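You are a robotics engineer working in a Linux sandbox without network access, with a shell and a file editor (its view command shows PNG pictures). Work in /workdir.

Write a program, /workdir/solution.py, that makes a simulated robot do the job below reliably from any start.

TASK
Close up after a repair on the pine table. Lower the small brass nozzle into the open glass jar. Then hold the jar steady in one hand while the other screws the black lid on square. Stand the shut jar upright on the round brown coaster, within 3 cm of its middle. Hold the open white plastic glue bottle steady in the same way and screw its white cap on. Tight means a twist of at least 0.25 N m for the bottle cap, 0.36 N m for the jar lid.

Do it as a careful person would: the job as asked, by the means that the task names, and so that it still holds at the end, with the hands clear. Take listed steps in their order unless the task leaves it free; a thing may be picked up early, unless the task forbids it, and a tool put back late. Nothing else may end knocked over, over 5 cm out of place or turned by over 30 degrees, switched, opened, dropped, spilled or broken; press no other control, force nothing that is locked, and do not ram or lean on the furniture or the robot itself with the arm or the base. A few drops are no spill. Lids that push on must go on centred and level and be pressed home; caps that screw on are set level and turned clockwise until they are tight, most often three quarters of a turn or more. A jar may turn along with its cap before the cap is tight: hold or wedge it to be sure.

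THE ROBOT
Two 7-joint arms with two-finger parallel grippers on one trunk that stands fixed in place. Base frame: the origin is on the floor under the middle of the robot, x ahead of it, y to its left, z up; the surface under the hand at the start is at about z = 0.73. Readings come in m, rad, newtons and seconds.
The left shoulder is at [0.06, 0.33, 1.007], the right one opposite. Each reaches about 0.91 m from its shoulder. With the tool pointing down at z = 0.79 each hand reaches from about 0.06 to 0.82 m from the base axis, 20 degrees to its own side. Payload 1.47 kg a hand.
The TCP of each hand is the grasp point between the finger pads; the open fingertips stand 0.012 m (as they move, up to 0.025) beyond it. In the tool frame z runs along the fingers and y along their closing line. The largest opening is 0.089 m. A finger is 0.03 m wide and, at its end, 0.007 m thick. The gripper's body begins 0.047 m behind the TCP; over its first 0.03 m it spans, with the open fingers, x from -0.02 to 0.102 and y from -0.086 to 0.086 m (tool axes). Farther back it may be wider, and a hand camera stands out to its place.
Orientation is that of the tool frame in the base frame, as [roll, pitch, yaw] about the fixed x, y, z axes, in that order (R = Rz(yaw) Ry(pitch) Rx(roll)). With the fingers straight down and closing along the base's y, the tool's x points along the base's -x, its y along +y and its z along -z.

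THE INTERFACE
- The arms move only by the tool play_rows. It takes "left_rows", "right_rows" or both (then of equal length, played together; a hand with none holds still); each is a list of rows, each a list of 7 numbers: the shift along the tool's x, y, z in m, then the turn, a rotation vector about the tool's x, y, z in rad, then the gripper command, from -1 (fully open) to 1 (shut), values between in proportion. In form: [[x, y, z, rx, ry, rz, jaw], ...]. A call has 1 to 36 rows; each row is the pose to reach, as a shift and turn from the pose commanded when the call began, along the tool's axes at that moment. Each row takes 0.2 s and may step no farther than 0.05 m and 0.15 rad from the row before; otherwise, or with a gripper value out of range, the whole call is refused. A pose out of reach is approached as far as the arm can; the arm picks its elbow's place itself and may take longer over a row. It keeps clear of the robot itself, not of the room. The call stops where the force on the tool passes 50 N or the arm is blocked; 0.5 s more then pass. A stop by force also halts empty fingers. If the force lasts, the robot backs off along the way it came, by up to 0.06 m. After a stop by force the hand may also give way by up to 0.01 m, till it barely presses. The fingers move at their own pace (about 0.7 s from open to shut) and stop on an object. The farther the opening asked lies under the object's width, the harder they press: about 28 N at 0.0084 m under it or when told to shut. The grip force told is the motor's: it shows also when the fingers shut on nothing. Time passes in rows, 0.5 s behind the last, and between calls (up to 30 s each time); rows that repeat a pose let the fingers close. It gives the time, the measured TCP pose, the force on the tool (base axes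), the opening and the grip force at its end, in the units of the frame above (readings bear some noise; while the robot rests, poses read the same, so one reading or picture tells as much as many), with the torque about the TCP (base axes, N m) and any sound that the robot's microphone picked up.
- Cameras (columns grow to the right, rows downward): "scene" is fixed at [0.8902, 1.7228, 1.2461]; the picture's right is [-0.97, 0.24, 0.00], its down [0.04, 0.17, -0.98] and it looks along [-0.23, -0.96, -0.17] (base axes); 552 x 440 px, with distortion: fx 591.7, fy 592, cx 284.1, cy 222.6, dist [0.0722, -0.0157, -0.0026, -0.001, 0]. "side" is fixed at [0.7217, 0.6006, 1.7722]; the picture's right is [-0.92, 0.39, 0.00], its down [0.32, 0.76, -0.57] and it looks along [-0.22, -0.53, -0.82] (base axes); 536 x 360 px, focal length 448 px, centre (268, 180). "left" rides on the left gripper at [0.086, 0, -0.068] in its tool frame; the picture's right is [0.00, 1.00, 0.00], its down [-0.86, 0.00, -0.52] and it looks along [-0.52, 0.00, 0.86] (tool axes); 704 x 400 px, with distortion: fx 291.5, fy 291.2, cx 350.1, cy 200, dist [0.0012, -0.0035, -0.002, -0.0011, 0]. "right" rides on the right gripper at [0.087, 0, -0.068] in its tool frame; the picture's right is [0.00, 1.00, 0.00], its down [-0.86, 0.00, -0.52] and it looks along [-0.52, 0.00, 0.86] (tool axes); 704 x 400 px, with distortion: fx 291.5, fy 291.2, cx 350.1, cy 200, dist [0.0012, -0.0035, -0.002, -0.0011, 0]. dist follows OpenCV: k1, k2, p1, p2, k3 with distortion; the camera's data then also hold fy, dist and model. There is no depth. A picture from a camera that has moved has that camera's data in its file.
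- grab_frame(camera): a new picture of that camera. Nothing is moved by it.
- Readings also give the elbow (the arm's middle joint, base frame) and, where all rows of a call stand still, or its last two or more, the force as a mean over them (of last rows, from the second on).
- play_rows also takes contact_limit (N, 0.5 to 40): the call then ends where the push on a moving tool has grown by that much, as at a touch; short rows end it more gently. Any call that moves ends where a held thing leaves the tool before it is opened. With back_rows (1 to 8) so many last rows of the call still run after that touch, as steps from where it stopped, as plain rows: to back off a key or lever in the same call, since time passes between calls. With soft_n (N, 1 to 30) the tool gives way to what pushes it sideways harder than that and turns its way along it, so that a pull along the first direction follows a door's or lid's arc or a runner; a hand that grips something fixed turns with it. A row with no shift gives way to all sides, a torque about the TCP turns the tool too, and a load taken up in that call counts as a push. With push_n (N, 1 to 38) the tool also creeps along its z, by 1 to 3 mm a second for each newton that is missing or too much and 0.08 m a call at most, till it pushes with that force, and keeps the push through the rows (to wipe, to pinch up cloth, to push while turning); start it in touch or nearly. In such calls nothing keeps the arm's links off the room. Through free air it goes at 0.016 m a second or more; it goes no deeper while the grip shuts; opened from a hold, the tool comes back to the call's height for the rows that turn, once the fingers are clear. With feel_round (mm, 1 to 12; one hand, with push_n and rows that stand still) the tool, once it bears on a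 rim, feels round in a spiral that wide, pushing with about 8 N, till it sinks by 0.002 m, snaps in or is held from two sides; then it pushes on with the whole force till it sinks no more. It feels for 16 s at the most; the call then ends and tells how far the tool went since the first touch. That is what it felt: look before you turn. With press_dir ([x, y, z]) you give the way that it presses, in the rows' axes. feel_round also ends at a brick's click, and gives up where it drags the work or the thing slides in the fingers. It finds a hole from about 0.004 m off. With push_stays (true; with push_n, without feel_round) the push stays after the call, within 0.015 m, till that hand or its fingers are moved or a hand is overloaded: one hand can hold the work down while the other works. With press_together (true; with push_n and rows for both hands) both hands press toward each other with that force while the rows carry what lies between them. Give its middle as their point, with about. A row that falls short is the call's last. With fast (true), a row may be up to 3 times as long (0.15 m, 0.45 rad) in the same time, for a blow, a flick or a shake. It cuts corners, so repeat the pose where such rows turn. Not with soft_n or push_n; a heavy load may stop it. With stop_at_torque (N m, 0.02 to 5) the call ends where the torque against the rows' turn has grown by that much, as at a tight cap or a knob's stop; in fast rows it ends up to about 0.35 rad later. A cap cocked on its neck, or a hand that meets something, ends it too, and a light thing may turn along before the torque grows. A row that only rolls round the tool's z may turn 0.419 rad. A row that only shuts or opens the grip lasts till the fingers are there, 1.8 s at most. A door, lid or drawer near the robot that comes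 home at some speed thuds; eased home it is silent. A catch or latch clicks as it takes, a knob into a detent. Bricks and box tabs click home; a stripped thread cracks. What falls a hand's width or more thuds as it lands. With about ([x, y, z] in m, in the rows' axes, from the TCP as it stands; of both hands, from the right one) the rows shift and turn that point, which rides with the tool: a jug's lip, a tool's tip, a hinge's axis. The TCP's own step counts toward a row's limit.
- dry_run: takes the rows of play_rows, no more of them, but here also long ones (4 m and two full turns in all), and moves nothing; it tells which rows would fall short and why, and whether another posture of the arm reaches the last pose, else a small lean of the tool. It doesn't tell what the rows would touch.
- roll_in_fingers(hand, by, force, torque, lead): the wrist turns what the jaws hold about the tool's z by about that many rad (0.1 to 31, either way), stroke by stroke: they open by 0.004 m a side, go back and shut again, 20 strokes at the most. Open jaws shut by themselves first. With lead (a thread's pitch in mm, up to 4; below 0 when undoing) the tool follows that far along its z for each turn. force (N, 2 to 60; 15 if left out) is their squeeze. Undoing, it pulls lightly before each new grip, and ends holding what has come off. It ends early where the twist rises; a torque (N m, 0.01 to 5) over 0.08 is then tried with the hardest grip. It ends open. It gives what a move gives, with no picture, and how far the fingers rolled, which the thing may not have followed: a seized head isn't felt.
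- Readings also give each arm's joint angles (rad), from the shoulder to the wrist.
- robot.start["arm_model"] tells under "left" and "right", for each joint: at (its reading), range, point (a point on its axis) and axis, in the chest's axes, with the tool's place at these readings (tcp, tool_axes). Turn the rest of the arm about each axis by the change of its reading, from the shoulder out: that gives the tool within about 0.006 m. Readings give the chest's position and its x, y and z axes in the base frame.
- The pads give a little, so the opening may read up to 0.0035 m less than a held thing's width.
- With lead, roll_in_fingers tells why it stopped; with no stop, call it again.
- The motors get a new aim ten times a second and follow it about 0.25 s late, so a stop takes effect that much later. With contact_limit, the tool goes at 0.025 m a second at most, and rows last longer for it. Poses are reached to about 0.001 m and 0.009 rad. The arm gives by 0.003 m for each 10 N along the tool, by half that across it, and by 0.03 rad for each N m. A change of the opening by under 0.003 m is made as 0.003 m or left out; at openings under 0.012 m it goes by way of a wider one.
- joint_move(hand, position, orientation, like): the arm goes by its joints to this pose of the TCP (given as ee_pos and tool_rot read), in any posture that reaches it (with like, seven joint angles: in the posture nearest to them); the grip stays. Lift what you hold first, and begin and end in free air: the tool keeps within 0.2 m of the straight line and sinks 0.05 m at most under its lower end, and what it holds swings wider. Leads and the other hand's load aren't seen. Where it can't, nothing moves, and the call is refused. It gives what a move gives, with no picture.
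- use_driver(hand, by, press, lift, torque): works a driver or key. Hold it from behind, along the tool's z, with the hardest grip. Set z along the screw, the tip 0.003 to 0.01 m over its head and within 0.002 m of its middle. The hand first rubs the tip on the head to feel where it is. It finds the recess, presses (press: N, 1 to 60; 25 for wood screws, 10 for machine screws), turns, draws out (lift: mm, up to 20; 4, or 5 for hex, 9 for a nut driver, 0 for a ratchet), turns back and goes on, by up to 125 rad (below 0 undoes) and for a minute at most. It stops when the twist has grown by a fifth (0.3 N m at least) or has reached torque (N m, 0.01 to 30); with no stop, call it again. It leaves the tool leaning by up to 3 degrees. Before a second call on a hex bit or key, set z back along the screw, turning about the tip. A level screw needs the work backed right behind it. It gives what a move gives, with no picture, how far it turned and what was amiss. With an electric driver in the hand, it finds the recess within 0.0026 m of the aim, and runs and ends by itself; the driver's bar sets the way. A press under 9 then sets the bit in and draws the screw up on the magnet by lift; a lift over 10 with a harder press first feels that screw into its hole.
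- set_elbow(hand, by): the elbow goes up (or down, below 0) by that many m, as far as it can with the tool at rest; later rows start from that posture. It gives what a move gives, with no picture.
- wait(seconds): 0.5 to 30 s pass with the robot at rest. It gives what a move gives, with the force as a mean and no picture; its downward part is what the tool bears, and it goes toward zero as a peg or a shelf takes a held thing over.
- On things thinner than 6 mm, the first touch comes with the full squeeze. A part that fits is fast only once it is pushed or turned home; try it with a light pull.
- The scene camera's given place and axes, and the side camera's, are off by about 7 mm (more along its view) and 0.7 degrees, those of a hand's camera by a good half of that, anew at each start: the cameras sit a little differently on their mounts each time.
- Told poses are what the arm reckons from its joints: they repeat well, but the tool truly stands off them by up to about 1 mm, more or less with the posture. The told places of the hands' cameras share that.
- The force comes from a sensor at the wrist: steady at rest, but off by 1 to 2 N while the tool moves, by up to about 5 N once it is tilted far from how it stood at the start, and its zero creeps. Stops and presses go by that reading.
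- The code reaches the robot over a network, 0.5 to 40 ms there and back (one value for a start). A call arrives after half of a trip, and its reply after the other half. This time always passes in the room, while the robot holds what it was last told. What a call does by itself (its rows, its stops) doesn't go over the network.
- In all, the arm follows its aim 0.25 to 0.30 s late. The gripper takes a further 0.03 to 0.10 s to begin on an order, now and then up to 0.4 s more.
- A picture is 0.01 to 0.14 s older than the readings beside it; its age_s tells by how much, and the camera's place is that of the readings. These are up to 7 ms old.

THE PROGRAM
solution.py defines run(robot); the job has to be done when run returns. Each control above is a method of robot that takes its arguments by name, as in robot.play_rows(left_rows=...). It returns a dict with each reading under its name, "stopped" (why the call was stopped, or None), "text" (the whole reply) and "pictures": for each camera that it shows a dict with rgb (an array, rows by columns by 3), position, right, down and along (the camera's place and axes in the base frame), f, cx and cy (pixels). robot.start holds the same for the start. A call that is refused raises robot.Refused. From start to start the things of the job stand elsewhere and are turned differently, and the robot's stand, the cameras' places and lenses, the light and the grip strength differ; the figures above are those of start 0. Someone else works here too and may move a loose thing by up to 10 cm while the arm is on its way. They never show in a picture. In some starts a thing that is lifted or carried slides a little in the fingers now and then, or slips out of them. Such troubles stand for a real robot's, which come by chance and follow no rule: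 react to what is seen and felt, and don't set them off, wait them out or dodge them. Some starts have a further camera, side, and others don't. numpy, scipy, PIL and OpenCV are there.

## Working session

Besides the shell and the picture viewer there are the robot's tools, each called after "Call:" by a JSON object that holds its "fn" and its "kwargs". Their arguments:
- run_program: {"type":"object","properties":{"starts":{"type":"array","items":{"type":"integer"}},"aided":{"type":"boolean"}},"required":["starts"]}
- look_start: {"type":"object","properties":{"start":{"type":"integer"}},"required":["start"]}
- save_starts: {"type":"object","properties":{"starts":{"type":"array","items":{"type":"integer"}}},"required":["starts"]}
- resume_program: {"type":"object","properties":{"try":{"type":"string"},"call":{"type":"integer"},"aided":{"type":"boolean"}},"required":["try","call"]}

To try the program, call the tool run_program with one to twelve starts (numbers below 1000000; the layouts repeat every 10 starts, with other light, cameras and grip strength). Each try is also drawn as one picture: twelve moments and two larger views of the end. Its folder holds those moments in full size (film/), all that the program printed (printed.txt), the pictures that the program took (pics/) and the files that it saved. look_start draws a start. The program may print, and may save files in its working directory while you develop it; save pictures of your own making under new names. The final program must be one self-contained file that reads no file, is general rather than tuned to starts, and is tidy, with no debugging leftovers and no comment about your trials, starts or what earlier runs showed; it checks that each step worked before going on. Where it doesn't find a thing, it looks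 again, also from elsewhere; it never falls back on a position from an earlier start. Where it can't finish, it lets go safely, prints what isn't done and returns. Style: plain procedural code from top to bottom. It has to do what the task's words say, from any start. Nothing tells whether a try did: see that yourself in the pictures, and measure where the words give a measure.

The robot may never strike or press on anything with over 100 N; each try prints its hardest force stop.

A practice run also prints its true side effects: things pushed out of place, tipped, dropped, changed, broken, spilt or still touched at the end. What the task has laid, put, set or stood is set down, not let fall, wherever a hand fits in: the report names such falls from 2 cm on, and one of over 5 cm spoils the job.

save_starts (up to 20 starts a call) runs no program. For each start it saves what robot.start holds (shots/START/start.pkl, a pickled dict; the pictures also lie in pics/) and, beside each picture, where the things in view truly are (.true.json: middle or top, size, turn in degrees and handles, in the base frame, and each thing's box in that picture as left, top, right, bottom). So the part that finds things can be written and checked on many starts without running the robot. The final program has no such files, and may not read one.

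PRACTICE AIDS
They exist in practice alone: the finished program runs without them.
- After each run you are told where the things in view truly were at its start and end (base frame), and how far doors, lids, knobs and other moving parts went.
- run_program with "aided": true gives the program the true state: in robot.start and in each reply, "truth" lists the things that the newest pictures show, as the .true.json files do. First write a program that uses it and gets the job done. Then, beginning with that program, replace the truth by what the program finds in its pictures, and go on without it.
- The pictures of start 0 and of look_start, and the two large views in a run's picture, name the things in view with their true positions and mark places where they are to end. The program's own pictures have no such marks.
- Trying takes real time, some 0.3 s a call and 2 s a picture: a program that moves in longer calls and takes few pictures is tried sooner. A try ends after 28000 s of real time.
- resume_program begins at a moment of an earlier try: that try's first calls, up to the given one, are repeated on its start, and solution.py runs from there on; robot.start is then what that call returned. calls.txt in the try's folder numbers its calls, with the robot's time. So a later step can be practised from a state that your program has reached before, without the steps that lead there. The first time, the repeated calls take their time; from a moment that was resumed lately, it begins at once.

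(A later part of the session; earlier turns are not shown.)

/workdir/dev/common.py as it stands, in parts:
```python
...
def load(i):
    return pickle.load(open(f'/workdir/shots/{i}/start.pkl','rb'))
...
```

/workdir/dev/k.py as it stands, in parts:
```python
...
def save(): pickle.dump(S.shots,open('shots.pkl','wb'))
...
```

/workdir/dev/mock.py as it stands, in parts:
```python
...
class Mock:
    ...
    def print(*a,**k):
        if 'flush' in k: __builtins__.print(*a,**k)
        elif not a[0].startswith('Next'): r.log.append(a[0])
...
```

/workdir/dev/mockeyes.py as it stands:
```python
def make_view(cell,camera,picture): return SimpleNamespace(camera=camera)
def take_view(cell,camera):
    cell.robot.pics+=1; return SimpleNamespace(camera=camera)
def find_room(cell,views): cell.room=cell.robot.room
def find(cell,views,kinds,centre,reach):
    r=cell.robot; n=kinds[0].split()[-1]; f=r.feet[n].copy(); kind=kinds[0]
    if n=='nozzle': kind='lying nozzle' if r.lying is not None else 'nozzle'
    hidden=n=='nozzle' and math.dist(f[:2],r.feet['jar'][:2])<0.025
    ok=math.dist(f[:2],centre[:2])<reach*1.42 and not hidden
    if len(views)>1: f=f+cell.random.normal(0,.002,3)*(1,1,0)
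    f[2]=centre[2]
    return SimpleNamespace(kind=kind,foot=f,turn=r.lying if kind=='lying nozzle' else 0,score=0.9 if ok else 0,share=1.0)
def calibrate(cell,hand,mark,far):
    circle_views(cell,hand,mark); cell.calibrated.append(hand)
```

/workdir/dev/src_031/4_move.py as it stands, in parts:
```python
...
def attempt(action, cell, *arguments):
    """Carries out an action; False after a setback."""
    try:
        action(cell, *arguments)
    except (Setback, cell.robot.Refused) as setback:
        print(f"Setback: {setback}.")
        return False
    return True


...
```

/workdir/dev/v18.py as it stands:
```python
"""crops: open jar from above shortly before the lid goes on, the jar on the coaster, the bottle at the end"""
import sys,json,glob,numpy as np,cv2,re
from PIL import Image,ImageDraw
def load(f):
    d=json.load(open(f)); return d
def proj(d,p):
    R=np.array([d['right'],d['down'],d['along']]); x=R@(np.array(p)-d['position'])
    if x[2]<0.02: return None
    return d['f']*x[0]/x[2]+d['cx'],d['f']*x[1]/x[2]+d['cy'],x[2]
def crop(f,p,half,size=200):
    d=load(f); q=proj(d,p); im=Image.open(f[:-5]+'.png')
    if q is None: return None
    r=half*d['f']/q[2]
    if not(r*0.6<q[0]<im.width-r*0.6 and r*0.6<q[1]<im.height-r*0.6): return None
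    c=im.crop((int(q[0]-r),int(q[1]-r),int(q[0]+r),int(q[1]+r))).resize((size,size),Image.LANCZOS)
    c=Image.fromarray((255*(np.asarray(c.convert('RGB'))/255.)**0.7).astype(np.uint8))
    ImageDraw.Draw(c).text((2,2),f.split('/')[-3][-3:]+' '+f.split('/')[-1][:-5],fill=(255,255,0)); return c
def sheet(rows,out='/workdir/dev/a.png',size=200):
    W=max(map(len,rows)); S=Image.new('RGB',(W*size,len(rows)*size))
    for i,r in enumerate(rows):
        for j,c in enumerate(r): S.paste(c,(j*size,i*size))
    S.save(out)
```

View /workdir/dev/a.png

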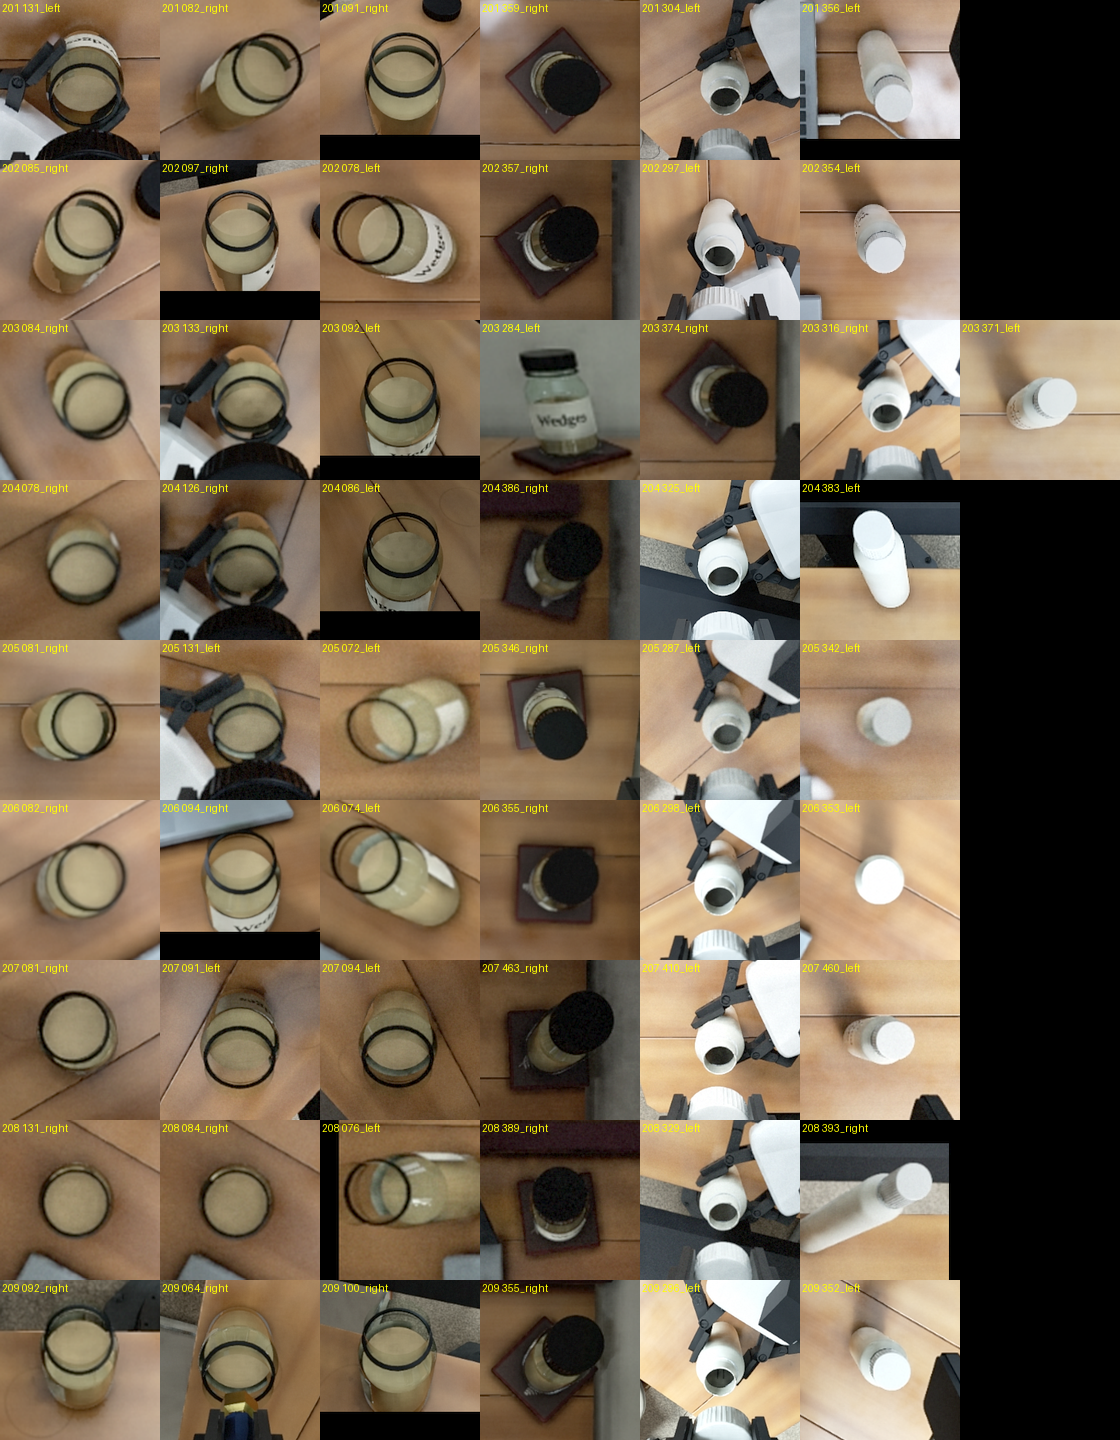

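```bash
cd /workdir && for d in runs/0[12][0-9]_* runs/03*; do n=$(basename $d); f=$d/log.txt; [ -f $f ] || f=$d/printed.txt; s=$(grep -h "^Setback" $f 2>/dev/null | sort | uniq -c | tr -s ' ' | tr '\n' ';' | sed 's/Setback: //g' | cut -c1-220); echo "$n $s"; done | awk 'NF>1' | tail -50; ls runs | wc -l
cat > /tmp/c.py <<'EOF'
import sys; sys.path.insert(0,'/workdir/dev')
from v18 import *
import os
def full(f,size=(440,250)):
    im=Image.open(f).convert('RGB').resize(size); ImageDraw.Draw(im).text((2,2),f.split('/')[-3][-3:]+' '+f.split('/')[-1],fill=(255,255,0)); return im
rows=[]
for s,lo,hi in ((200,30,60),(202,50,60),(208,45,66)):
    F=[f for f in sorted(glob.glob(f'/workdir/runs/031_start{s}/pics/*.png')) if lo<=int(os.path.basename(f)[:3])<=hi]
    rows.append([full(f) for f in F[:3]])
S=Image.new('RGB',(1320,750))
for i,r in enumerate(rows):
    for j,c in enumerate(r): S.paste(c,(440*j,250*i))
S.save('/workdir/dev/a.png')
EOF
python /tmp/c.py
```

```text
010_start1  1 a move of the right arm was refused (it found no way there; nothing moved).; 3 no way was found to carry the jar.; 1 the right arm came into another posture than planned.; 1 the right hand shut to 0.049 m, which is no
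011_start1  5 no way was found to stand the nozzle up.; 1 the nozzle slipped out of the right hand.; 1 the right arm came into another posture than planned.; 1 the right hand shut to 0.000 m, which is not the nozzle's width.;
014_start4  11 no way was found to carry the jar.; 1 the nozzle slipped out of the right hand.;
014_start5  1 no clear posture was found.; 1 no clear way was found for the left arm.; 10 no way was found to carry the cap.;
014_start7  1 the lid cannot be taken from above.; 1 the lid slipped out of the right hand.;
015_start4  1 Setback ok [0.71, -0.862, -0.674, 2.461, 0.686, 0.485, 1.287] [0.684, -0.843, -0.66, 2.452, 0.719, 0.508, 1.267] None; 1 Setback ok [1.018, -1.013, -0.818, 2.437, 0.521, 0.608, 0.317] [0.929, -0.934, -0.777, 2.423, 0.
016_start4  1 Setback down [0.4383, -0.2122, 0.8534] [([0.441, -0.211, 0.825], 148, [0.8, 0.851]), ([0.439, -0.212, 0.779], 0, [0.73, 0.828])]; 1 Setback open [0.4382, -0.2122, 0.8534] [([0.446, -0.217, 0.743], 101, [0.723, 0.762])
017_start4  1 Setback down [0.4324, -0.2161, 0.8569] [([0.441, -0.211, 0.831], 162, [0.806, 0.855]), ([0.439, -0.212, 0.779], 0, [0.73, 0.828])]; 1 Setback open [0.4324, -0.216, 0.857] [([0.444, -0.208, 0.755], 177, [0.733, 0.777])
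019_start4  1 Setback down [0.4387, -0.2124, 0.8535] [([0.441, -0.211, 0.825], 148, [0.8, 0.851]), ([0.439, -0.212, 0.779], 0, [0.73, 0.828])]; 1 Setback open [0.4387, -0.2124, 0.8534] [([0.431, -0.213, 0.755], 0, [0.734, 0.776]), 
020_start4  1 Setback down [0.4324, -0.2161, 0.8569] [([0.441, -0.211, 0.831], 162, [0.806, 0.855]), ([0.439, -0.212, 0.779], 0, [0.73, 0.828])]; 1 Setback open [0.4324, -0.216, 0.857] [([0.446, -0.209, 0.755], 178, [0.734, 0.777])
021_start4  1 Setback down [0.4415, -0.2106, 0.8546] [([0.437, -0.213, 0.828], 139, [0.804, 0.852]), ([0.439, -0.212, 0.779], 0, [0.73, 0.828])]; 1 Setback open [0.4408, -0.2116, 0.8547] [([0.439, -0.209, 0.743], 101, [0.723, 0.762
022_start4  5 the bottle was found somewhere else at every look.; 1 the right hand stayed 0.004 m short of its aim (no stop was told).;
022_start6  1 the jar slipped out of the right hand.; 1 the right arm was stopped on its way (stopped (right hand): the arm was blocked (forearm on something outside); the commanded pose is now the measured one).;
022_start8  10 the bottle was found somewhere else at every look.; 1 the lid cannot be fetched.; 2 the right arm was stopped on its way (stopped (right hand): the arm was blocked (forearm on something outside); the commanded pose i
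023_start6  1 Setback [(np.int64(4), array([ 0.082, -0.435, 1.296]), np.float64(-0.49)), (np.int64(4), array([ 0.082, -0.435, 1.296]), np.float64(-0.487)), (np.int64(4), array([ 0.114, -0.433, 1.285]), np.float64(-0.485)), (np.int6
024_start10  1 the lid stayed 0.007 m above its seat.; 1 the nozzle slipped out of the right hand.;
024_start14  1 the cap cannot be fetched.;
024_start17  11 the jar was found somewhere else at every look.; 1 the right hand shut to 0.049 m, which is not the lid's width.; 2 the right hand shut to 0.050 m, which is not the lid's width.;
024_start18  1 the lid cannot be fetched.;
025_start17  1 Setback -0.001 [0.4189, -0.2274, 0.8409] [-0.1, 0.0, -0.3] [-0.01, -0.01, 0.0] 0.0547 26.3 [([0.419, -0.227, 0.836], 2, [0.828, 0.845])] ; 1 Setback -0.004 [0.4195, -0.2274, 0.8399] [0.2, -0.4, 1.0] [-0.02, 0.07, 0.01
026_start17  1 Setback felt [0.4197, -0.2269, 0.8419] [-0.1, 0.0, -0.4] 0.0661 [([0.419, -0.228, 0.827], 0, [0.819, 0.835])] ; 1 Setback felt [0.4199, -0.2262, 0.8435] [-0.1, -0.1, -0.4] 0.0661 [([0.42, -0.227, 0.824], 0, [0.817, 0.
027_start17  1 Setback again 320.5 [0.4203, -0.2309, 0.8374] [-6.7, 10.0, 8.4] 0.0547 [([0.42, -0.23, 0.827], 1, [0.819, 0.836])] ; 1 Setback again 339.5 [0.4152, -0.2303, 0.8373] [5.6, 3.9, 4.2] 0.0547 [([0.416, -0.23, 0.827], 1, [
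028_start100  1 the jar slipped out of the right hand.; 1 the right hand stayed 0.004 m short of its aim (no stop was told).;
028_start102  1 the jar slipped out of the right hand.;
028_start105  3 no way was found to carry the jar.; 9 the jar could not be found.; 1 the jar is no longer to be seen.; 1 the jar slipped out of the right hand.;
030_start105  1 the jar slipped out of the right hand.;
031_start200  15 the nozzle could not be found.; 1 the nozzle slipped out of the right hand.;
031_start203  1 the jar slipped out of the right hand.;
031_start204  1 the cap cannot be fetched.;
031_start207  2 no clear way was found for the right arm.; 1 the jar slipped out of the right hand.;
67
```

View /workdir/dev/a.png

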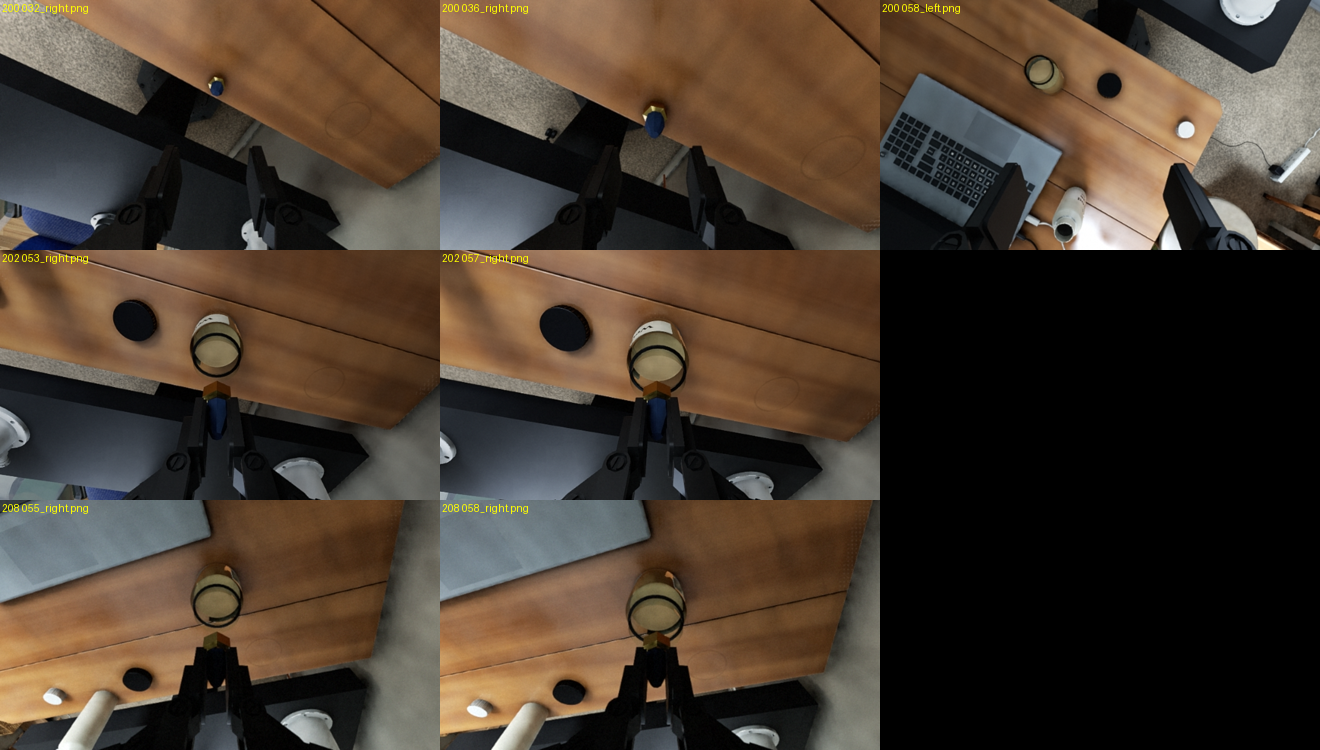

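```bash
cd /workdir && for r in 011_start1 014_start4 014_start7 024_start10; do echo == $r; f=runs/$r/log.txt; [ -f $f ] || f=runs/$r/printed.txt; grep -n -B6 "slipped" $f | cut -c1-220 | head -12; grep "TRUE nozzle\|TRUE lid" $f | head -4; done; grep -n "Setback\|^Next" runs/031_start207/printed.txt; cat dev/mock.py | head -150
```

```text
== 011_start1
15-[46]  touch_down right -> 0.0008 cpu 0.0 p=[0.3362, -0.2544, 0.8278] F=[0.2, -0.5, -0.1] Tz=0.0 o=0.0364 
16-[49] reach nozzle nozzle_options ->  cpu 1.8
17-[53]   touch_down right -> 0.0 cpu 0.0 p=[0.3366, -0.2536, 0.777] F=[-0.2, -0.3, 0.4] Tz=0.0 o=0.0364 
18-[57]   squeeze right nozzle ->  cpu 0.0 p=[0.3362, -0.2545, 0.7772] F=[0.1, -0.5, -0.2] Tz=0.0 o=0.0157 
19-[57]  grasp nozzle ->  cpu 0.0 p=[0.3362, -0.2545, 0.7772] F=[0.1, -0.5, -0.2] Tz=0.0 o=0.0157 
20-[58] take nozzle -> !! cpu 0.0 p=[0.3361, -0.2542, 0.8266] F=[0.3, -0.3, 0.1] Tz=0.0 o=0.0 stopped in row 2 (right hand): the held thing left the tool; the comma
21:Setback: the nozzle slipped out of the right hand.
== 014_start4
34-[68]   touch_down right -> 0.0005 cpu 0.0 p=[0.2649, -0.2093, 0.7775] F=[-0.3, 0.5, -0.5] Tz=-0.01 o=0.0441 
35-[72]   squeeze right nozzle ->  cpu 0.0 p=[0.2648, -0.2095, 0.7768] F=[-0.4, 0.2, -0.3] Tz=-0.01 o=0.015 
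36-[72]  grasp nozzle ->  cpu 0.0 p=[0.2648, -0.2095, 0.7768] F=[-0.4, 0.2, -0.3] Tz=-0.01 o=0.015 
37-[73] take nozzle ->  cpu 0.0 p=[0.2643, -0.2081, 0.8271] F=[-0.1, 0.3, -0.8] Tz=0.0 o=0.015 
38-[75]   JM SETBACK right to [0.3217, -0.2101, 0.8657] stopped (right hand): the held thing left the tool; the commanded pose is now the measured one
39-[75] reach jar mouth_options right -> !! cpu 0.9 p=[0.3217, -0.2101, 0.8657] F=[-0.1, 0.4, -0.3] Tz=-0.01 o=0.0 stopped (right hand): the held thing left the tool; the commanded pose
40:Setback: the nozzle slipped out of the right hand.
      TRUE nozzle [0.265, -0.21, 0.751] -> [0.379, -0.242, 0.739] tilt 101
      TRUE nozzle [0.379, -0.242, 0.739] -> [0.442, -0.211, 0.914] tilt 161
      TRUE nozzle [0.442, -0.211, 0.914] -> [0.442, -0.211, 0.879] tilt 161
      TRUE nozzle [0.442, -0.211, 0.879] -> [0.443, -0.207, 0.743] tilt 101
== 014_start7
96-[278] reach lid shifting_options ->  cpu 6.7
97-[282]   touch_down right -> -0.0001 cpu 0.0 p=[0.3894, 0.0809, 0.7535] F=[0.0, 0.0, 0.4] Tz=0.01 o=0.0776 
98-[285]   squeeze right lid ->  cpu 0.0 p=[0.3887, 0.0815, 0.7537] F=[-0.1, -0.1, 0.1] Tz=0.0 o=0.056 
99-[285]  grasp lid ->  cpu 0.0 p=[0.3887, 0.0815, 0.7537] F=[-0.1, -0.1, 0.1] Tz=0.0 o=0.056 
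100-[286] take lid ->  cpu 0.0 p=[0.3894, 0.0805, 0.8037] F=[-0.4, -0.1, -0.2] Tz=-0.01 o=0.0556 
101-[287]   JM SETBACK right to [0.3896, 0.0805, 0.8037] stopped (right hand): the held thing left the tool; the commanded pose is now the measured one
102:Setback: the lid slipped out of the right hand.
      TRUE nozzle [0.364, -0.121, 0.751] -> [0.419, -0.228, 0.905] tilt 0
      TRUE nozzle [0.419, -0.228, 0.905] -> [0.418, -0.227, 0.87] tilt 0
      TRUE nozzle [0.418, -0.227, 0.87] -> [0.418, -0.228, 0.755] tilt 0
      TRUE lid [0.387, 0.081, 0.737] -> [0.417, -0.228, 0.902] tilt 0
== 024_start10
42-[57] reach nozzle nozzle_options ->  cpu 1.9
43-[61]   touch_down right -> 0.0 cpu 0.0 p=[0.3079, -0.0481, 0.777] F=[0.0, -0.3, 0.2] Tz=0.0 o=0.0437 
44-[62]   squeeze right nozzle ->  cpu 0.0 p=[0.3078, -0.0482, 0.7769] F=[-0.1, -0.3, 0.4] Tz=0.0 o=0.014 
45-[62]  grasp nozzle ->  cpu 0.0 p=[0.3078, -0.0482, 0.7769] F=[-0.1, -0.3, 0.4] Tz=0.0 o=0.014 
46-[64] take nozzle ->  cpu 0.0 p=[0.308, -0.0486, 0.8278] F=[0.2, -0.5, -0.3] Tz=0.0 o=0.014 
47-[66] back_out  -> !! cpu 0.0 p=[0.3085, -0.0492, 0.9175] F=[0.3, -0.3, 0.6] Tz=0.0 o=0.0 stopped in row 4 (right hand): the held thing left the tool; the comma
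48:Setback: the nozzle slipped out of the right hand.
      TRUE nozzle [0.31, -0.048, 0.751] -> [0.385, -0.066, 0.739] tilt 101
      TRUE nozzle [0.385, -0.066, 0.739] -> [0.445, 0.036, 0.901] tilt 149
      TRUE nozzle [0.445, 0.036, 0.901] -> [0.447, 0.034, 0.867] tilt 148
      TRUE nozzle [0.447, 0.034, 0.867] -> [0.445, 0.034, 0.743] tilt 101
1:Setback: no clear way was found for the right arm.
2:Next: lower the nozzle into the jar.
3:Next: screw the lid on the jar.
4:Setback: no clear way was found for the right arm.
5:Next: screw the lid on the jar.
6:Next: stand the jar on the coaster.
7:Setback: the jar slipped out of the right hand.
8:Next: stand the jar on the coaster.
9:Next: screw the cap on the bottle.
"""Kinematic mock: python dev/mock.py first last [jitter]"""
import sys,time,glob,traceback; sys.path.insert(0,'/workdir/dev')
from common import load,truth
for f in sorted(glob.glob('/workdir/src/[1-8]*.py')): exec(compile(open(f).read(),f,'exec'))
exec(compile(open('/workdir/dev/mockeyes.py').read(),'mockeyes','exec'))
np.set_printoptions(precision=3,suppress=True,linewidth=200)
LAP={0:(.705,-.037),1:(.655,-.037),2:(.655,-.037),3:(.605,-.087),4:(.655,-.037),5:(.605,-.037),6:(.655,-.037),7:(.705,-.037),8:(.655,-.037),9:(.705,-.087)}
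class Mock:
    class Refused(Exception): pass
    def __init__(s,i,jitter):
        s.start=load(i%20); s.lap=LAP[i%10]; T={**truth(i%10),**truth(i%10+10)}
        s.feet={n:on_table(T[n]['centre']) for n in ('jar','bottle','lid','cap','nozzle','coaster')}
        s.room=make_room_model(on_table([s.lap[0]-0.055,s.lap[1]+0.02]),np.eye(3),on_table(s.lap),np.eye(3))
        rng=np.random.default_rng(i); s.moved=None; s.lying=rng.uniform(0,6.3) if i>=100 else None
        for n in rng.permutation(list(s.feet))[:jitter]:
            for _ in range(200):
                a=rng.uniform(0,6.3); p=s.feet[n]+rng.uniform(.05,.1)*np.array([math.cos(a),math.sin(a),0])
                if footing(s,p)>SHAPES[n][0][0]+0.005 and all(math.dist(p,f)>SHAPES[n][0][0]+SHAPES[m][0][0]+0.02 for m,f in s.feet.items() if m!=n): s.feet[n]=p; s.moved=(s.moved or [])+[(str(n),p[:2])]; break
        s.arms={h:make_arm(s.start,h) for h in HANDS}; s.q={h:np.array(s.start[h+'_joint angles']) for h in HANDS}
        s.open={h:0.0888 for h in HANDS}; s.grab={h:None for h in HANDS}; s.t=0; s.calls=0; s.pics=0; s.turned={'lid':0,'cap':0}; s.tz={h:0 for h in HANDS}; s.log=[]
    def pose(s,h):
        (p,),(R,),_=forward(s.arms[h],s.q[h]); return p,R
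    def reply(s,stopped=None):
        s.calls+=1; r=dict(stopped=stopped,time=s.t)
        for h in HANDS:
            p,R=s.pose(h); r.update({h+'_ee_pos':p.tolist(),h+'_tool_rot':Rotation.from_matrix(R).as_euler('xyz').tolist(),h+'_joint angles':s.q[h].tolist(),h+'_opening':s.open[h],
              h+'_gripper_force':28 if s.grab[h] else 0,h+'_ft_torque':[0,0,s.tz[h]],h+'_contact_force':[0,0,0]})
        return r
    def carry(s,h):
        if s.grab[h]:
            n,off=s.grab[h]; p,R=s.pose(h); new=p+R@off
            if n=='jar':
                for m in ('lid','nozzle'):
                    if math.dist(s.feet[m][:2],s.feet[n][:2])<0.01: s.feet[m]=s.feet[m]+new-s.feet[n]
            s.feet[n]=new
    def floor(s,n):
        f=s.feet[n]; d=lambda m: math.dist(f[:2],s.feet[m][:2])
        if n=='jar' and d('coaster')<0.05: return TABLE+0.008
        if n=='lid' and d('jar')<0.01: return TABLE+0.089
        if n=='cap' and d('bottle')<0.01: return TABLE+0.129
        return TABLE
    def joint_move(s,hand,position,orientation,like):
        q,ok=inverse(s.arms[hand],np.array(position),Rotation.from_euler('xyz',orientation).as_matrix(),np.array(like))
        s.t+=1+np.abs(q[0]-s.q[hand]).max(); s.q[hand]=q[0]; s.carry(hand); return s.reply()
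    def play_rows(s,left_rows=None,right_rows=None,contact_limit=None,stop_at_torque=None,push_n=None,feel_round=None):
        h='left' if left_rows else 'right'; rows=np.array(left_rows or right_rows); p,R=s.pose(h); stopped=None
        d=np.diff(np.vstack([np.zeros(7),rows]),axis=0)
        assert len(rows)<=36 and np.linalg.norm(d[:,:3],axis=1).max()<=0.05 and np.linalg.norm(d[:,3:6],axis=1).max()<=0.15,rows
        s.t+=0.5+max(0.2*len(rows),np.linalg.norm(rows[-1,:3])/0.025 if contact_limit else 0)
        w=(1-rows[-1,6])/2*0.089; row=rows[-1].copy()
        if s.grab[h] and w>s.open[h]:
            n=s.grab[h][0]; s.grab[h]=None; s.tz[h]=0
            if s.feet[n][2]-s.floor(n)>0.003 and n!='nozzle': s.log.append(f'{n} fell')
            s.feet[n][2]=s.floor(n)
        if not s.grab[h]:
            if w<s.open[h]:
                for n in (('jar','bottle') if abs(R[2,2])<0.8 and p[2]>TABLE+0.05 else ())+('lid','cap','nozzle'):
                    tip=p+R[:,2]*0.01; f=s.feet[n]
                    if math.dist(tip[:2],f[:2])<0.035 and f[2]<tip[2]<f[2]+SHAPES[n][-1][1]+(0.022 if n=='nozzle' else 0.012) and w<WIDTHS[n]<s.open[h]: s.grab[h]=(n,(f-p)@R); w=WIDTHS[n]; break
            s.open[h]=w
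        if s.grab[h] and s.grab[h][0] in s.turned and row[5]>0.01 and s.floor(s.grab[h][0])>TABLE:
            n=s.grab[h][0]
            if stop_at_torque and s.turned[n]+row[5]>4.6: row[5]=max(0.02,4.6-s.turned[n]); stopped='torque'
            s.turned[n]+=row[5]; s.tz[h]=max(0.04,1.4*(s.turned[n]-4.45))
        goal=p+R@row[:3]
        if s.grab[h] and goal[2]<p[2]:
            n=s.grab[h][0]; sink=s.floor(n)-(s.feet[n][2]+goal[2]-p[2])
            if sink>0: goal[2]+=sink; stopped='contact' if contact_limit else None
        if not s.grab[h] and s.open[h]<0.003 and goal[2]<p[2]:
            for n in ('lid','cap'):
                if math.dist(p[:2],s.feet[n][:2])<0.02:
                    sink=s.feet[n][2]+SHAPES[n][0][1]-(goal[2]-fingertip(0))
                    if sink>0: goal[2]+=sink; stopped='contact'
        track,good=follow(s.arms[h],s.q[h],goal[None],(R@Rotation.from_rotvec(row[3:6]).as_matrix())[None])
        if not good[0,-1]: s.log.append('follow failed')
        s.q[h]=track[0,-1]; s.carry(h); return s.reply(stopped)
if __name__=='__main__':
    a,b=int(sys.argv[1]),int(sys.argv[2]); jitter=int(sys.argv[3]) if len(sys.argv)>3 else 0
    _carry=shift
    def shift(cell,name,*x,**k):
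        cell.robot.log.append('carry '+name); return _carry(cell,name,*x,**k)
    _screw=screw
    def screw(cell,name,turn):
        R=pose_of(cell,OTHER[turn.hand])[1]
        cell.robot.log.append(f'{name}: {turn.hand} screws, stroke {turn.stroke:.2f}, hold heading {math.degrees(math.atan2(R[1,2],R[0,2])):.0f}'); return _screw(cell,name,turn)
    def print(*a,**k):
        if 'flush' in k: __builtins__.print(*a,**k)
        elif not a[0].startswith('Next'): r.log.append(a[0])
    for i in range(a,b+1):
        r=Mock(i,jitter); t=time.time()
        try: run(r); end='end'
        except Setback as e: end='SETBACK '+str(e)+' @'+' '.join(f.name for f in traceback.extract_tb(e.__traceback__)[2:])
        ok=math.dist(r.feet['jar'][:2],r.feet['coaster'][:2])<0.03 and min(r.turned.values())>4.6 and math.dist(r.feet['nozzle'][:2],r.feet['jar'][:2])<0.02
        print(i,'OK ' if ok else 'BAD',end,f'sim {r.t:.0f}s calls {r.calls} pics {r.pics} cpu {time.time()-t:.0f}s',r.log,r.moved or '',flush=True)
```

```bash
cd /workdir && awk '{printf "%s:%s:%s ", $1,$2,substr($4,1,1)}' runs/031_start207/calls.txt | head -c 2600; echo; for f in $(ls runs/031_start207/pics/*.json | head -34); do python - "$f" <<'EOF'
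import json,sys
d=json.load(open(sys.argv[1])); print(sys.argv[1].split('/')[-1],d['position'],d['along'])
EOF
done; cat dev/common.py; cat dev/mockeyes.py
```

```text
1:2.6:j 2:2.6:g 3:6.6:j 4:6.6:g 5:9.0:j 6:11.2:j 7:11.2:g 8:19.9:j 9:21.3:j 10:21.3:g 11:27.3:j 12:28.8:j 13:30.2:j 14:32.3:j 15:32.3:g 16:33.8:j 17:36.3:j 18:38.0:j 19:38.0:g 20:40.5:j 21:42.7:j 22:42.7:g 23:45.7:j 24:48.0:p 25:48.0:g 26:51.9:p 27:53.6:p 28:53.7:g 29:54.5:p 30:55.3:p 31:56.0:p 32:56.7:p 33:59.1:p 34:60.8:p 35:61.5:p 36:62.2:p 37:63.0:p 38:64.5:p 39:65.4:p 40:66.2:p 41:67.5:p 42:68.6:j 43:69.4:j 44:69.5:g 45:71.1:p 46:72.8:p 47:72.9:g 48:73.7:p 49:74.4:p 50:75.1:p 51:75.9:p 52:78.0:p 53:79.5:p 54:81.2:p 55:82.8:p 56:83.7:p 57:84.6:p 58:86.4:p 59:88.0:j 60:90.8:j 61:90.8:g 62:92.9:j 63:94.9:j 64:94.9:g 65:98.0:j 66:100.4:j 67:100.4:g 68:106.3:j 69:107.5:j 70:107.5:g 71:110.2:j 72:111.4:j 73:112.7:j 74:115.7:j 75:115.7:g 76:119.0:j 77:119.0:g 78:121.3:j 79:123.1:j 80:134.3:j 81:136.9:j 82:138.8:p 83:138.8:g 84:141.8:p 85:143.4:p 86:143.4:g 87:144.2:p 88:145.0:p 89:145.7:p 90:146.4:p 91:148.3:p 92:150.1:p 93:150.8:p 94:151.5:p 95:152.3:p 96:153.8:p 97:156.7:j 98:158.6:j 99:159.9:p 100:159.9:g 101:163.8:p 102:165.4:p 103:165.4:g 104:166.3:p 105:167.0:p 106:167.8:p 107:170.1:p 108:171.8:p 109:172.6:p 110:173.3:p 111:174.0:p 112:175.6:p 113:176.5:p 114:177.2:p 115:178.5:p 116:180.0:j 117:181.0:j 118:182.2:j 119:185.8:j 120:186.8:j 121:187.5:p 122:188.2:p 123:189.0:p 124:191.3:p 125:193.3:p 126:194.6:p 127:195.5:p 128:200.7:p 129:202.1:p 130:207.8:p 131:209.2:p 132:210.5:p 133:211.8:j 134:213.4:j 135:215.2:j 136:217.0:j 137:223.6:j 138:223.6:g 139:226.1:j 140:228.0:j 141:228.0:g 142:231.2:j 143:233.4:j 144:233.5:g 145:237.9:j 146:239.8:j 147:241.7:j 148:255.1:j 149:258.5:j 150:259.6:p 151:259.7:g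 152:262.7:p 153:264.4:p 154:264.4:g 155:265.3:p 156:266.0:p 157:266.7:p 158:267.5:p 159:269.4:p 160:271.1:p 161:271.9:p 162:272.6:p 163:273.3:p 164:275.0:p 165:278.1:j 166:279.8:p 167:279.8:g 168:283.7:p 169:285.4:p 170:285.4:g 171:286.3:p 172:288.4:p 173:290.0:p 174:290.7:p 175:291.4:p 176:292.1:p 177:293.7:p 178:294.6:p 179:295.3:p 180:296.7:p 181:298.8:j 182:299.7:j 183:300.6:j 184:300.7:g 185:304.4:p 186:305.2:p 187:305.9:p 188:306.6:p 189:307.6:p 190:309.4:p 191:311.6:p 192:313.3:p 193:314.3:p 194:316.0:p 195:318.3:p 196:319.1:p 197:320.8:p 198:322.0:p 199:323.6:p 200:324.7:p 201:325.4:p 202:326.1:p 203:326.9:p 204:327.6:p 205:329.1:p 206:334.9:p 207:336.6:p 208:340.3:p 209:341.1:p 210:341.8:p 211:342.5:p 212:343.9:p 213:349.6:p 214:351.3:p 215:355.1:p 216:355.8:p 217:356.5:p 218:357.3:p 219:358.6:p 220:360.2:p 221:361.2:p 222:362.1:p 223:363.0:p 224:364.0:p 225:364.9:p 226:366.2:p 227:368.1:p 228:369.3:p 229:371.8:j 230:373.3:j 231:374.8:p 232:37
000_left.json [0.2845, 0.1269, 1.2152] [0.5143, -0.0012, -0.8577]
000_right.json [0.316, -0.2281, 1.1484] [0.5157, -0.0014, -0.8568]
000_scene.json [0.2743, 1.262, 1.2476] [0.1073, -0.9602, -0.258]
000_side.json [0.6081, -0.0038, 1.9844] [-0.0742, -0.043, -0.9963]
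002_left.json [0.4771, 0.1801, 1.1501] [0.002, -0.0018, -1.0]
005_right.json [0.7673, -0.2927, 1.1488] [-0.0025, 0.0017, -1.0]
008_right.json [0.4776, -0.2193, 1.15] [0.0001, 0.0013, -1.0]
012_left.json [0.3219, -0.2796, 0.985] [0.4471, 0.2593, -0.8561]
018_right.json [0.329, -0.1774, 0.9855] [0.4419, -0.2608, -0.8584]
024_right.json [0.414, -0.3316, 0.985] [-0.0024, 0.5195, -0.8545]
027_right.json [0.5065, -0.1801, 0.9855] [-0.4494, -0.2636, -0.8536]
031_right.json [0.4231, -0.0604, 0.9846] [-0.3673, -0.3669, -0.8546]
035_right.json [0.4226, -0.0607, 0.8947] [-0.364, -0.37, -0.8548]
053_right.json [0.492, -0.1866, 0.9978] [-0.4501, -0.2583, -0.8547]
057_right.json [0.492, -0.1872, 0.963] [-0.4502, -0.2598, -0.8543]
074_left.json [0.4781, 0.1815, 1.1504] [-0.0007, -0.0034, -1.0]
077_right.json [0.7667, -0.2911, 1.1489] [-0.0055, -0.0, -1.0]
081_right.json [0.4774, -0.219, 1.1493] [-0.0, -0.0015, -1.0]
085_left.json [0.3121, -0.2291, 0.9859] [0.5111, -0.0032, -0.8595]
091_left.json [0.4696, -0.3191, 0.986] [-0.2642, 0.4444, -0.856]
094_left.json [0.4719, -0.1364, 0.985] [-0.254, -0.4529, -0.8546]
101_left.json [0.3255, -0.1728, 0.9716] [0.6964, -0.4049, -0.5926]
105_left.json [0.359, -0.1918, 0.9216] [0.6974, -0.4075, -0.5896]
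121_right.json [0.3455, 0.0049, 0.9613] [0.2575, 0.4459, -0.8573]
124_right.json [0.3454, 0.002, 0.8716] [0.2577, 0.4462, -0.857]
166_left.json [0.4772, 0.1794, 1.1504] [-0.0016, -0.0009, -1.0]
169_right.json [0.7665, -0.2926, 1.1504] [-0.0045, -0.0003, -1.0]
172_right.json [0.478, -0.2192, 1.1495] [-0.0022, -0.0007, -1.0]
181_left.json [0.3245, -0.1751, 0.9716] [0.6973, -0.4041, -0.592]
184_left.json [0.3597, -0.1931, 0.9218] [0.6976, -0.4043, -0.5915]
198_right.json [0.4819, 0.0606, 0.9613] [-0.3651, -0.3677, -0.8553]
202_right.json [0.4817, 0.0602, 0.8716] [-0.3658, -0.368, -0.8549]
217_right.json [0.5006, -0.2046, 0.9854] [-0.5014, -0.1346, -0.8546]
276_left.json [0.4772, 0.18, 1.1498] [-0.0009, 0.0003, -1.0]
import pickle, json, glob, numpy as np, cv2
NAMES={'spray nozzle':'nozzle','jar of fittings':'jar','coaster':'coaster','wood glue bottle':'bottle','bottle cap':'cap','jar lid':'lid','laptop':'laptop'}
def load(i):
    return pickle.load(open(f'/workdir/shots/{i}/start.pkl','rb'))
def truth(i):
    T={}
    for f in glob.glob(f'/workdir/shots/{i}/pics/*.true.json'):
        for t in json.load(open(f))['things']:
            if 'key' in t['name'] or 'bar' in t['name']: continue
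            T[NAMES.get(t['name'],t['name'])]=t
    return T
from scipy.spatial.transform import Rotation as Rot
def project(pic,P):
    P=np.asarray(P,float); d=P-np.asarray(pic['position'])
    z=d@np.asarray(pic['along']); x=d@np.asarray(pic['right'])/z; y=d@np.asarray(pic['down'])/z
    k=pic.get('dist',np.zeros(5)); r2=x*x+y*y; g=1+k[0]*r2+k[1]*r2*r2
    xd=x*g+2*k[2]*x*y+k[3]*(r2+2*x*x); yd=y*g+k[2]*(r2+2*y*y)+2*k[3]*x*y
    return np.stack([pic['f']*xd+pic['cx'],pic.get('fy',pic['f'])*yd+pic['cy']],-1),z
def fk(m,q,chest=np.array([0,0,1.007])):
    R=np.eye(3);t=chest.copy();P=[];A=[]
    for i in range(7):
        a=np.array(m['axis'][i]);a=a/np.linalg.norm(a);p=np.array(m['point'][i])
        P.append(R@p+t);A.append(R@a)
        Ri=Rot.from_rotvec(a*(q[i]-m['at'][i])).as_matrix()
        t=t+R@(p-Ri@p);R=R@Ri
    return np.array(P),np.array(A),R@np.array(m['tcp'])+t,R@np.array(m['tool_axes']).T
def ortho(pic,z=0.73,x0=0.1,x1=1.1,y0=-0.6,y1=0.5,res=0.002):
    X,Y=np.meshgrid(np.arange(x1,x0,-res),np.arange(y1,y0,-res),indexing='ij')
    uv,d=project(pic,np.stack([X,Y,np.full_like(X,z)],-1))
    uv[d<0.02]=-10
    return cv2.remap(pic['rgb'],uv[...,0].astype('f4'),uv[...,1].astype('f4'),cv2.INTER_LINEAR)
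def profile(pic,c,hw,h,res,grid=0.01,u=None,z0=0.72):
    c=np.array([c[0],c[1],0.]); d=c-pic['position']; d[2]=0; d/=np.linalg.norm(d)
    if u is None: u=np.array([d[1],-d[0],0])
    Z,U=np.meshgrid(np.arange(z0+h,z0,-res),np.arange(-hw,hw,res),indexing='ij')
    uv,_=project(pic,c+Z[...,None]*[0,0,1]+U[...,None]*u)
    im=cv2.remap(pic['rgb'],uv[...,0].astype('f4'),uv[...,1].astype('f4'),cv2.INTER_CUBIC)[:,:,::-1]
    im=((im/255.)**0.7*255).astype('u1').copy()
    for z in np.arange(0.73,z0+h,grid): y=round((z0+h-z)/res); cv2.line(im,(0,y),(25,y),(0,255,0),1); cv2.line(im,(im.shape[1]-25,y),(im.shape[1],y),(0,255,0),1); cv2.putText(im,f'{(z-.73)*1000:.0f}',(0,y),0,.35,(0,0,255))
    for x in np.arange(-hw,hw,grid): X=round((x+hw)/res); cv2.line(im,(X,0),(X,12),(0,255,0),1); cv2.putText(im,f'{x*1000:.0f}',(X,22),0,.3,(0,0,255))
    return im
def backproject(pic,uv,z):
    d=np.array(pic['along'])+(uv[0]-pic['cx'])/pic['f']*np.array(pic['right'])+(uv[1]-pic['cy'])/pic['f']*np.array(pic['down'])
    return pic['position']+d*(z-pic['position'][2])/d[2]
def make_view(cell,camera,picture): return SimpleNamespace(camera=camera)
def take_view(cell,camera):
    cell.robot.pics+=1; return SimpleNamespace(camera=camera)
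def find_room(cell,views): cell.room=cell.robot.room
def find(cell,views,kinds,centre,reach):
    r=cell.robot; n=kinds[0].split()[-1]; f=r.feet[n].copy(); kind=kinds[0]
    if n=='nozzle': kind='lying nozzle' if r.lying is not None else 'nozzle'
    hidden=n=='nozzle' and math.dist(f[:2],r.feet['jar'][:2])<0.025
    ok=math.dist(f[:2],centre[:2])<reach*1.42 and not hidden
    if len(views)>1: f=f+cell.random.normal(0,.002,3)*(1,1,0)
    f[2]=centre[2]
    return SimpleNamespace(kind=kind,foot=f,turn=r.lying if kind=='lying nozzle' else 0,score=0.9 if ok else 0,share=1.0)
def calibrate(cell,hand,mark,far):
    circle_views(cell,hand,mark); cell.calibrated.append(hand)
```

Call:
{"fn": "save_starts", "kwargs": {"starts": [207]}}

```text
shots/207: start.pkl, pics/000_scene.true.json, pics/000_right.true.json, pics/000_left.true.json, pics/000_side.true.json
```

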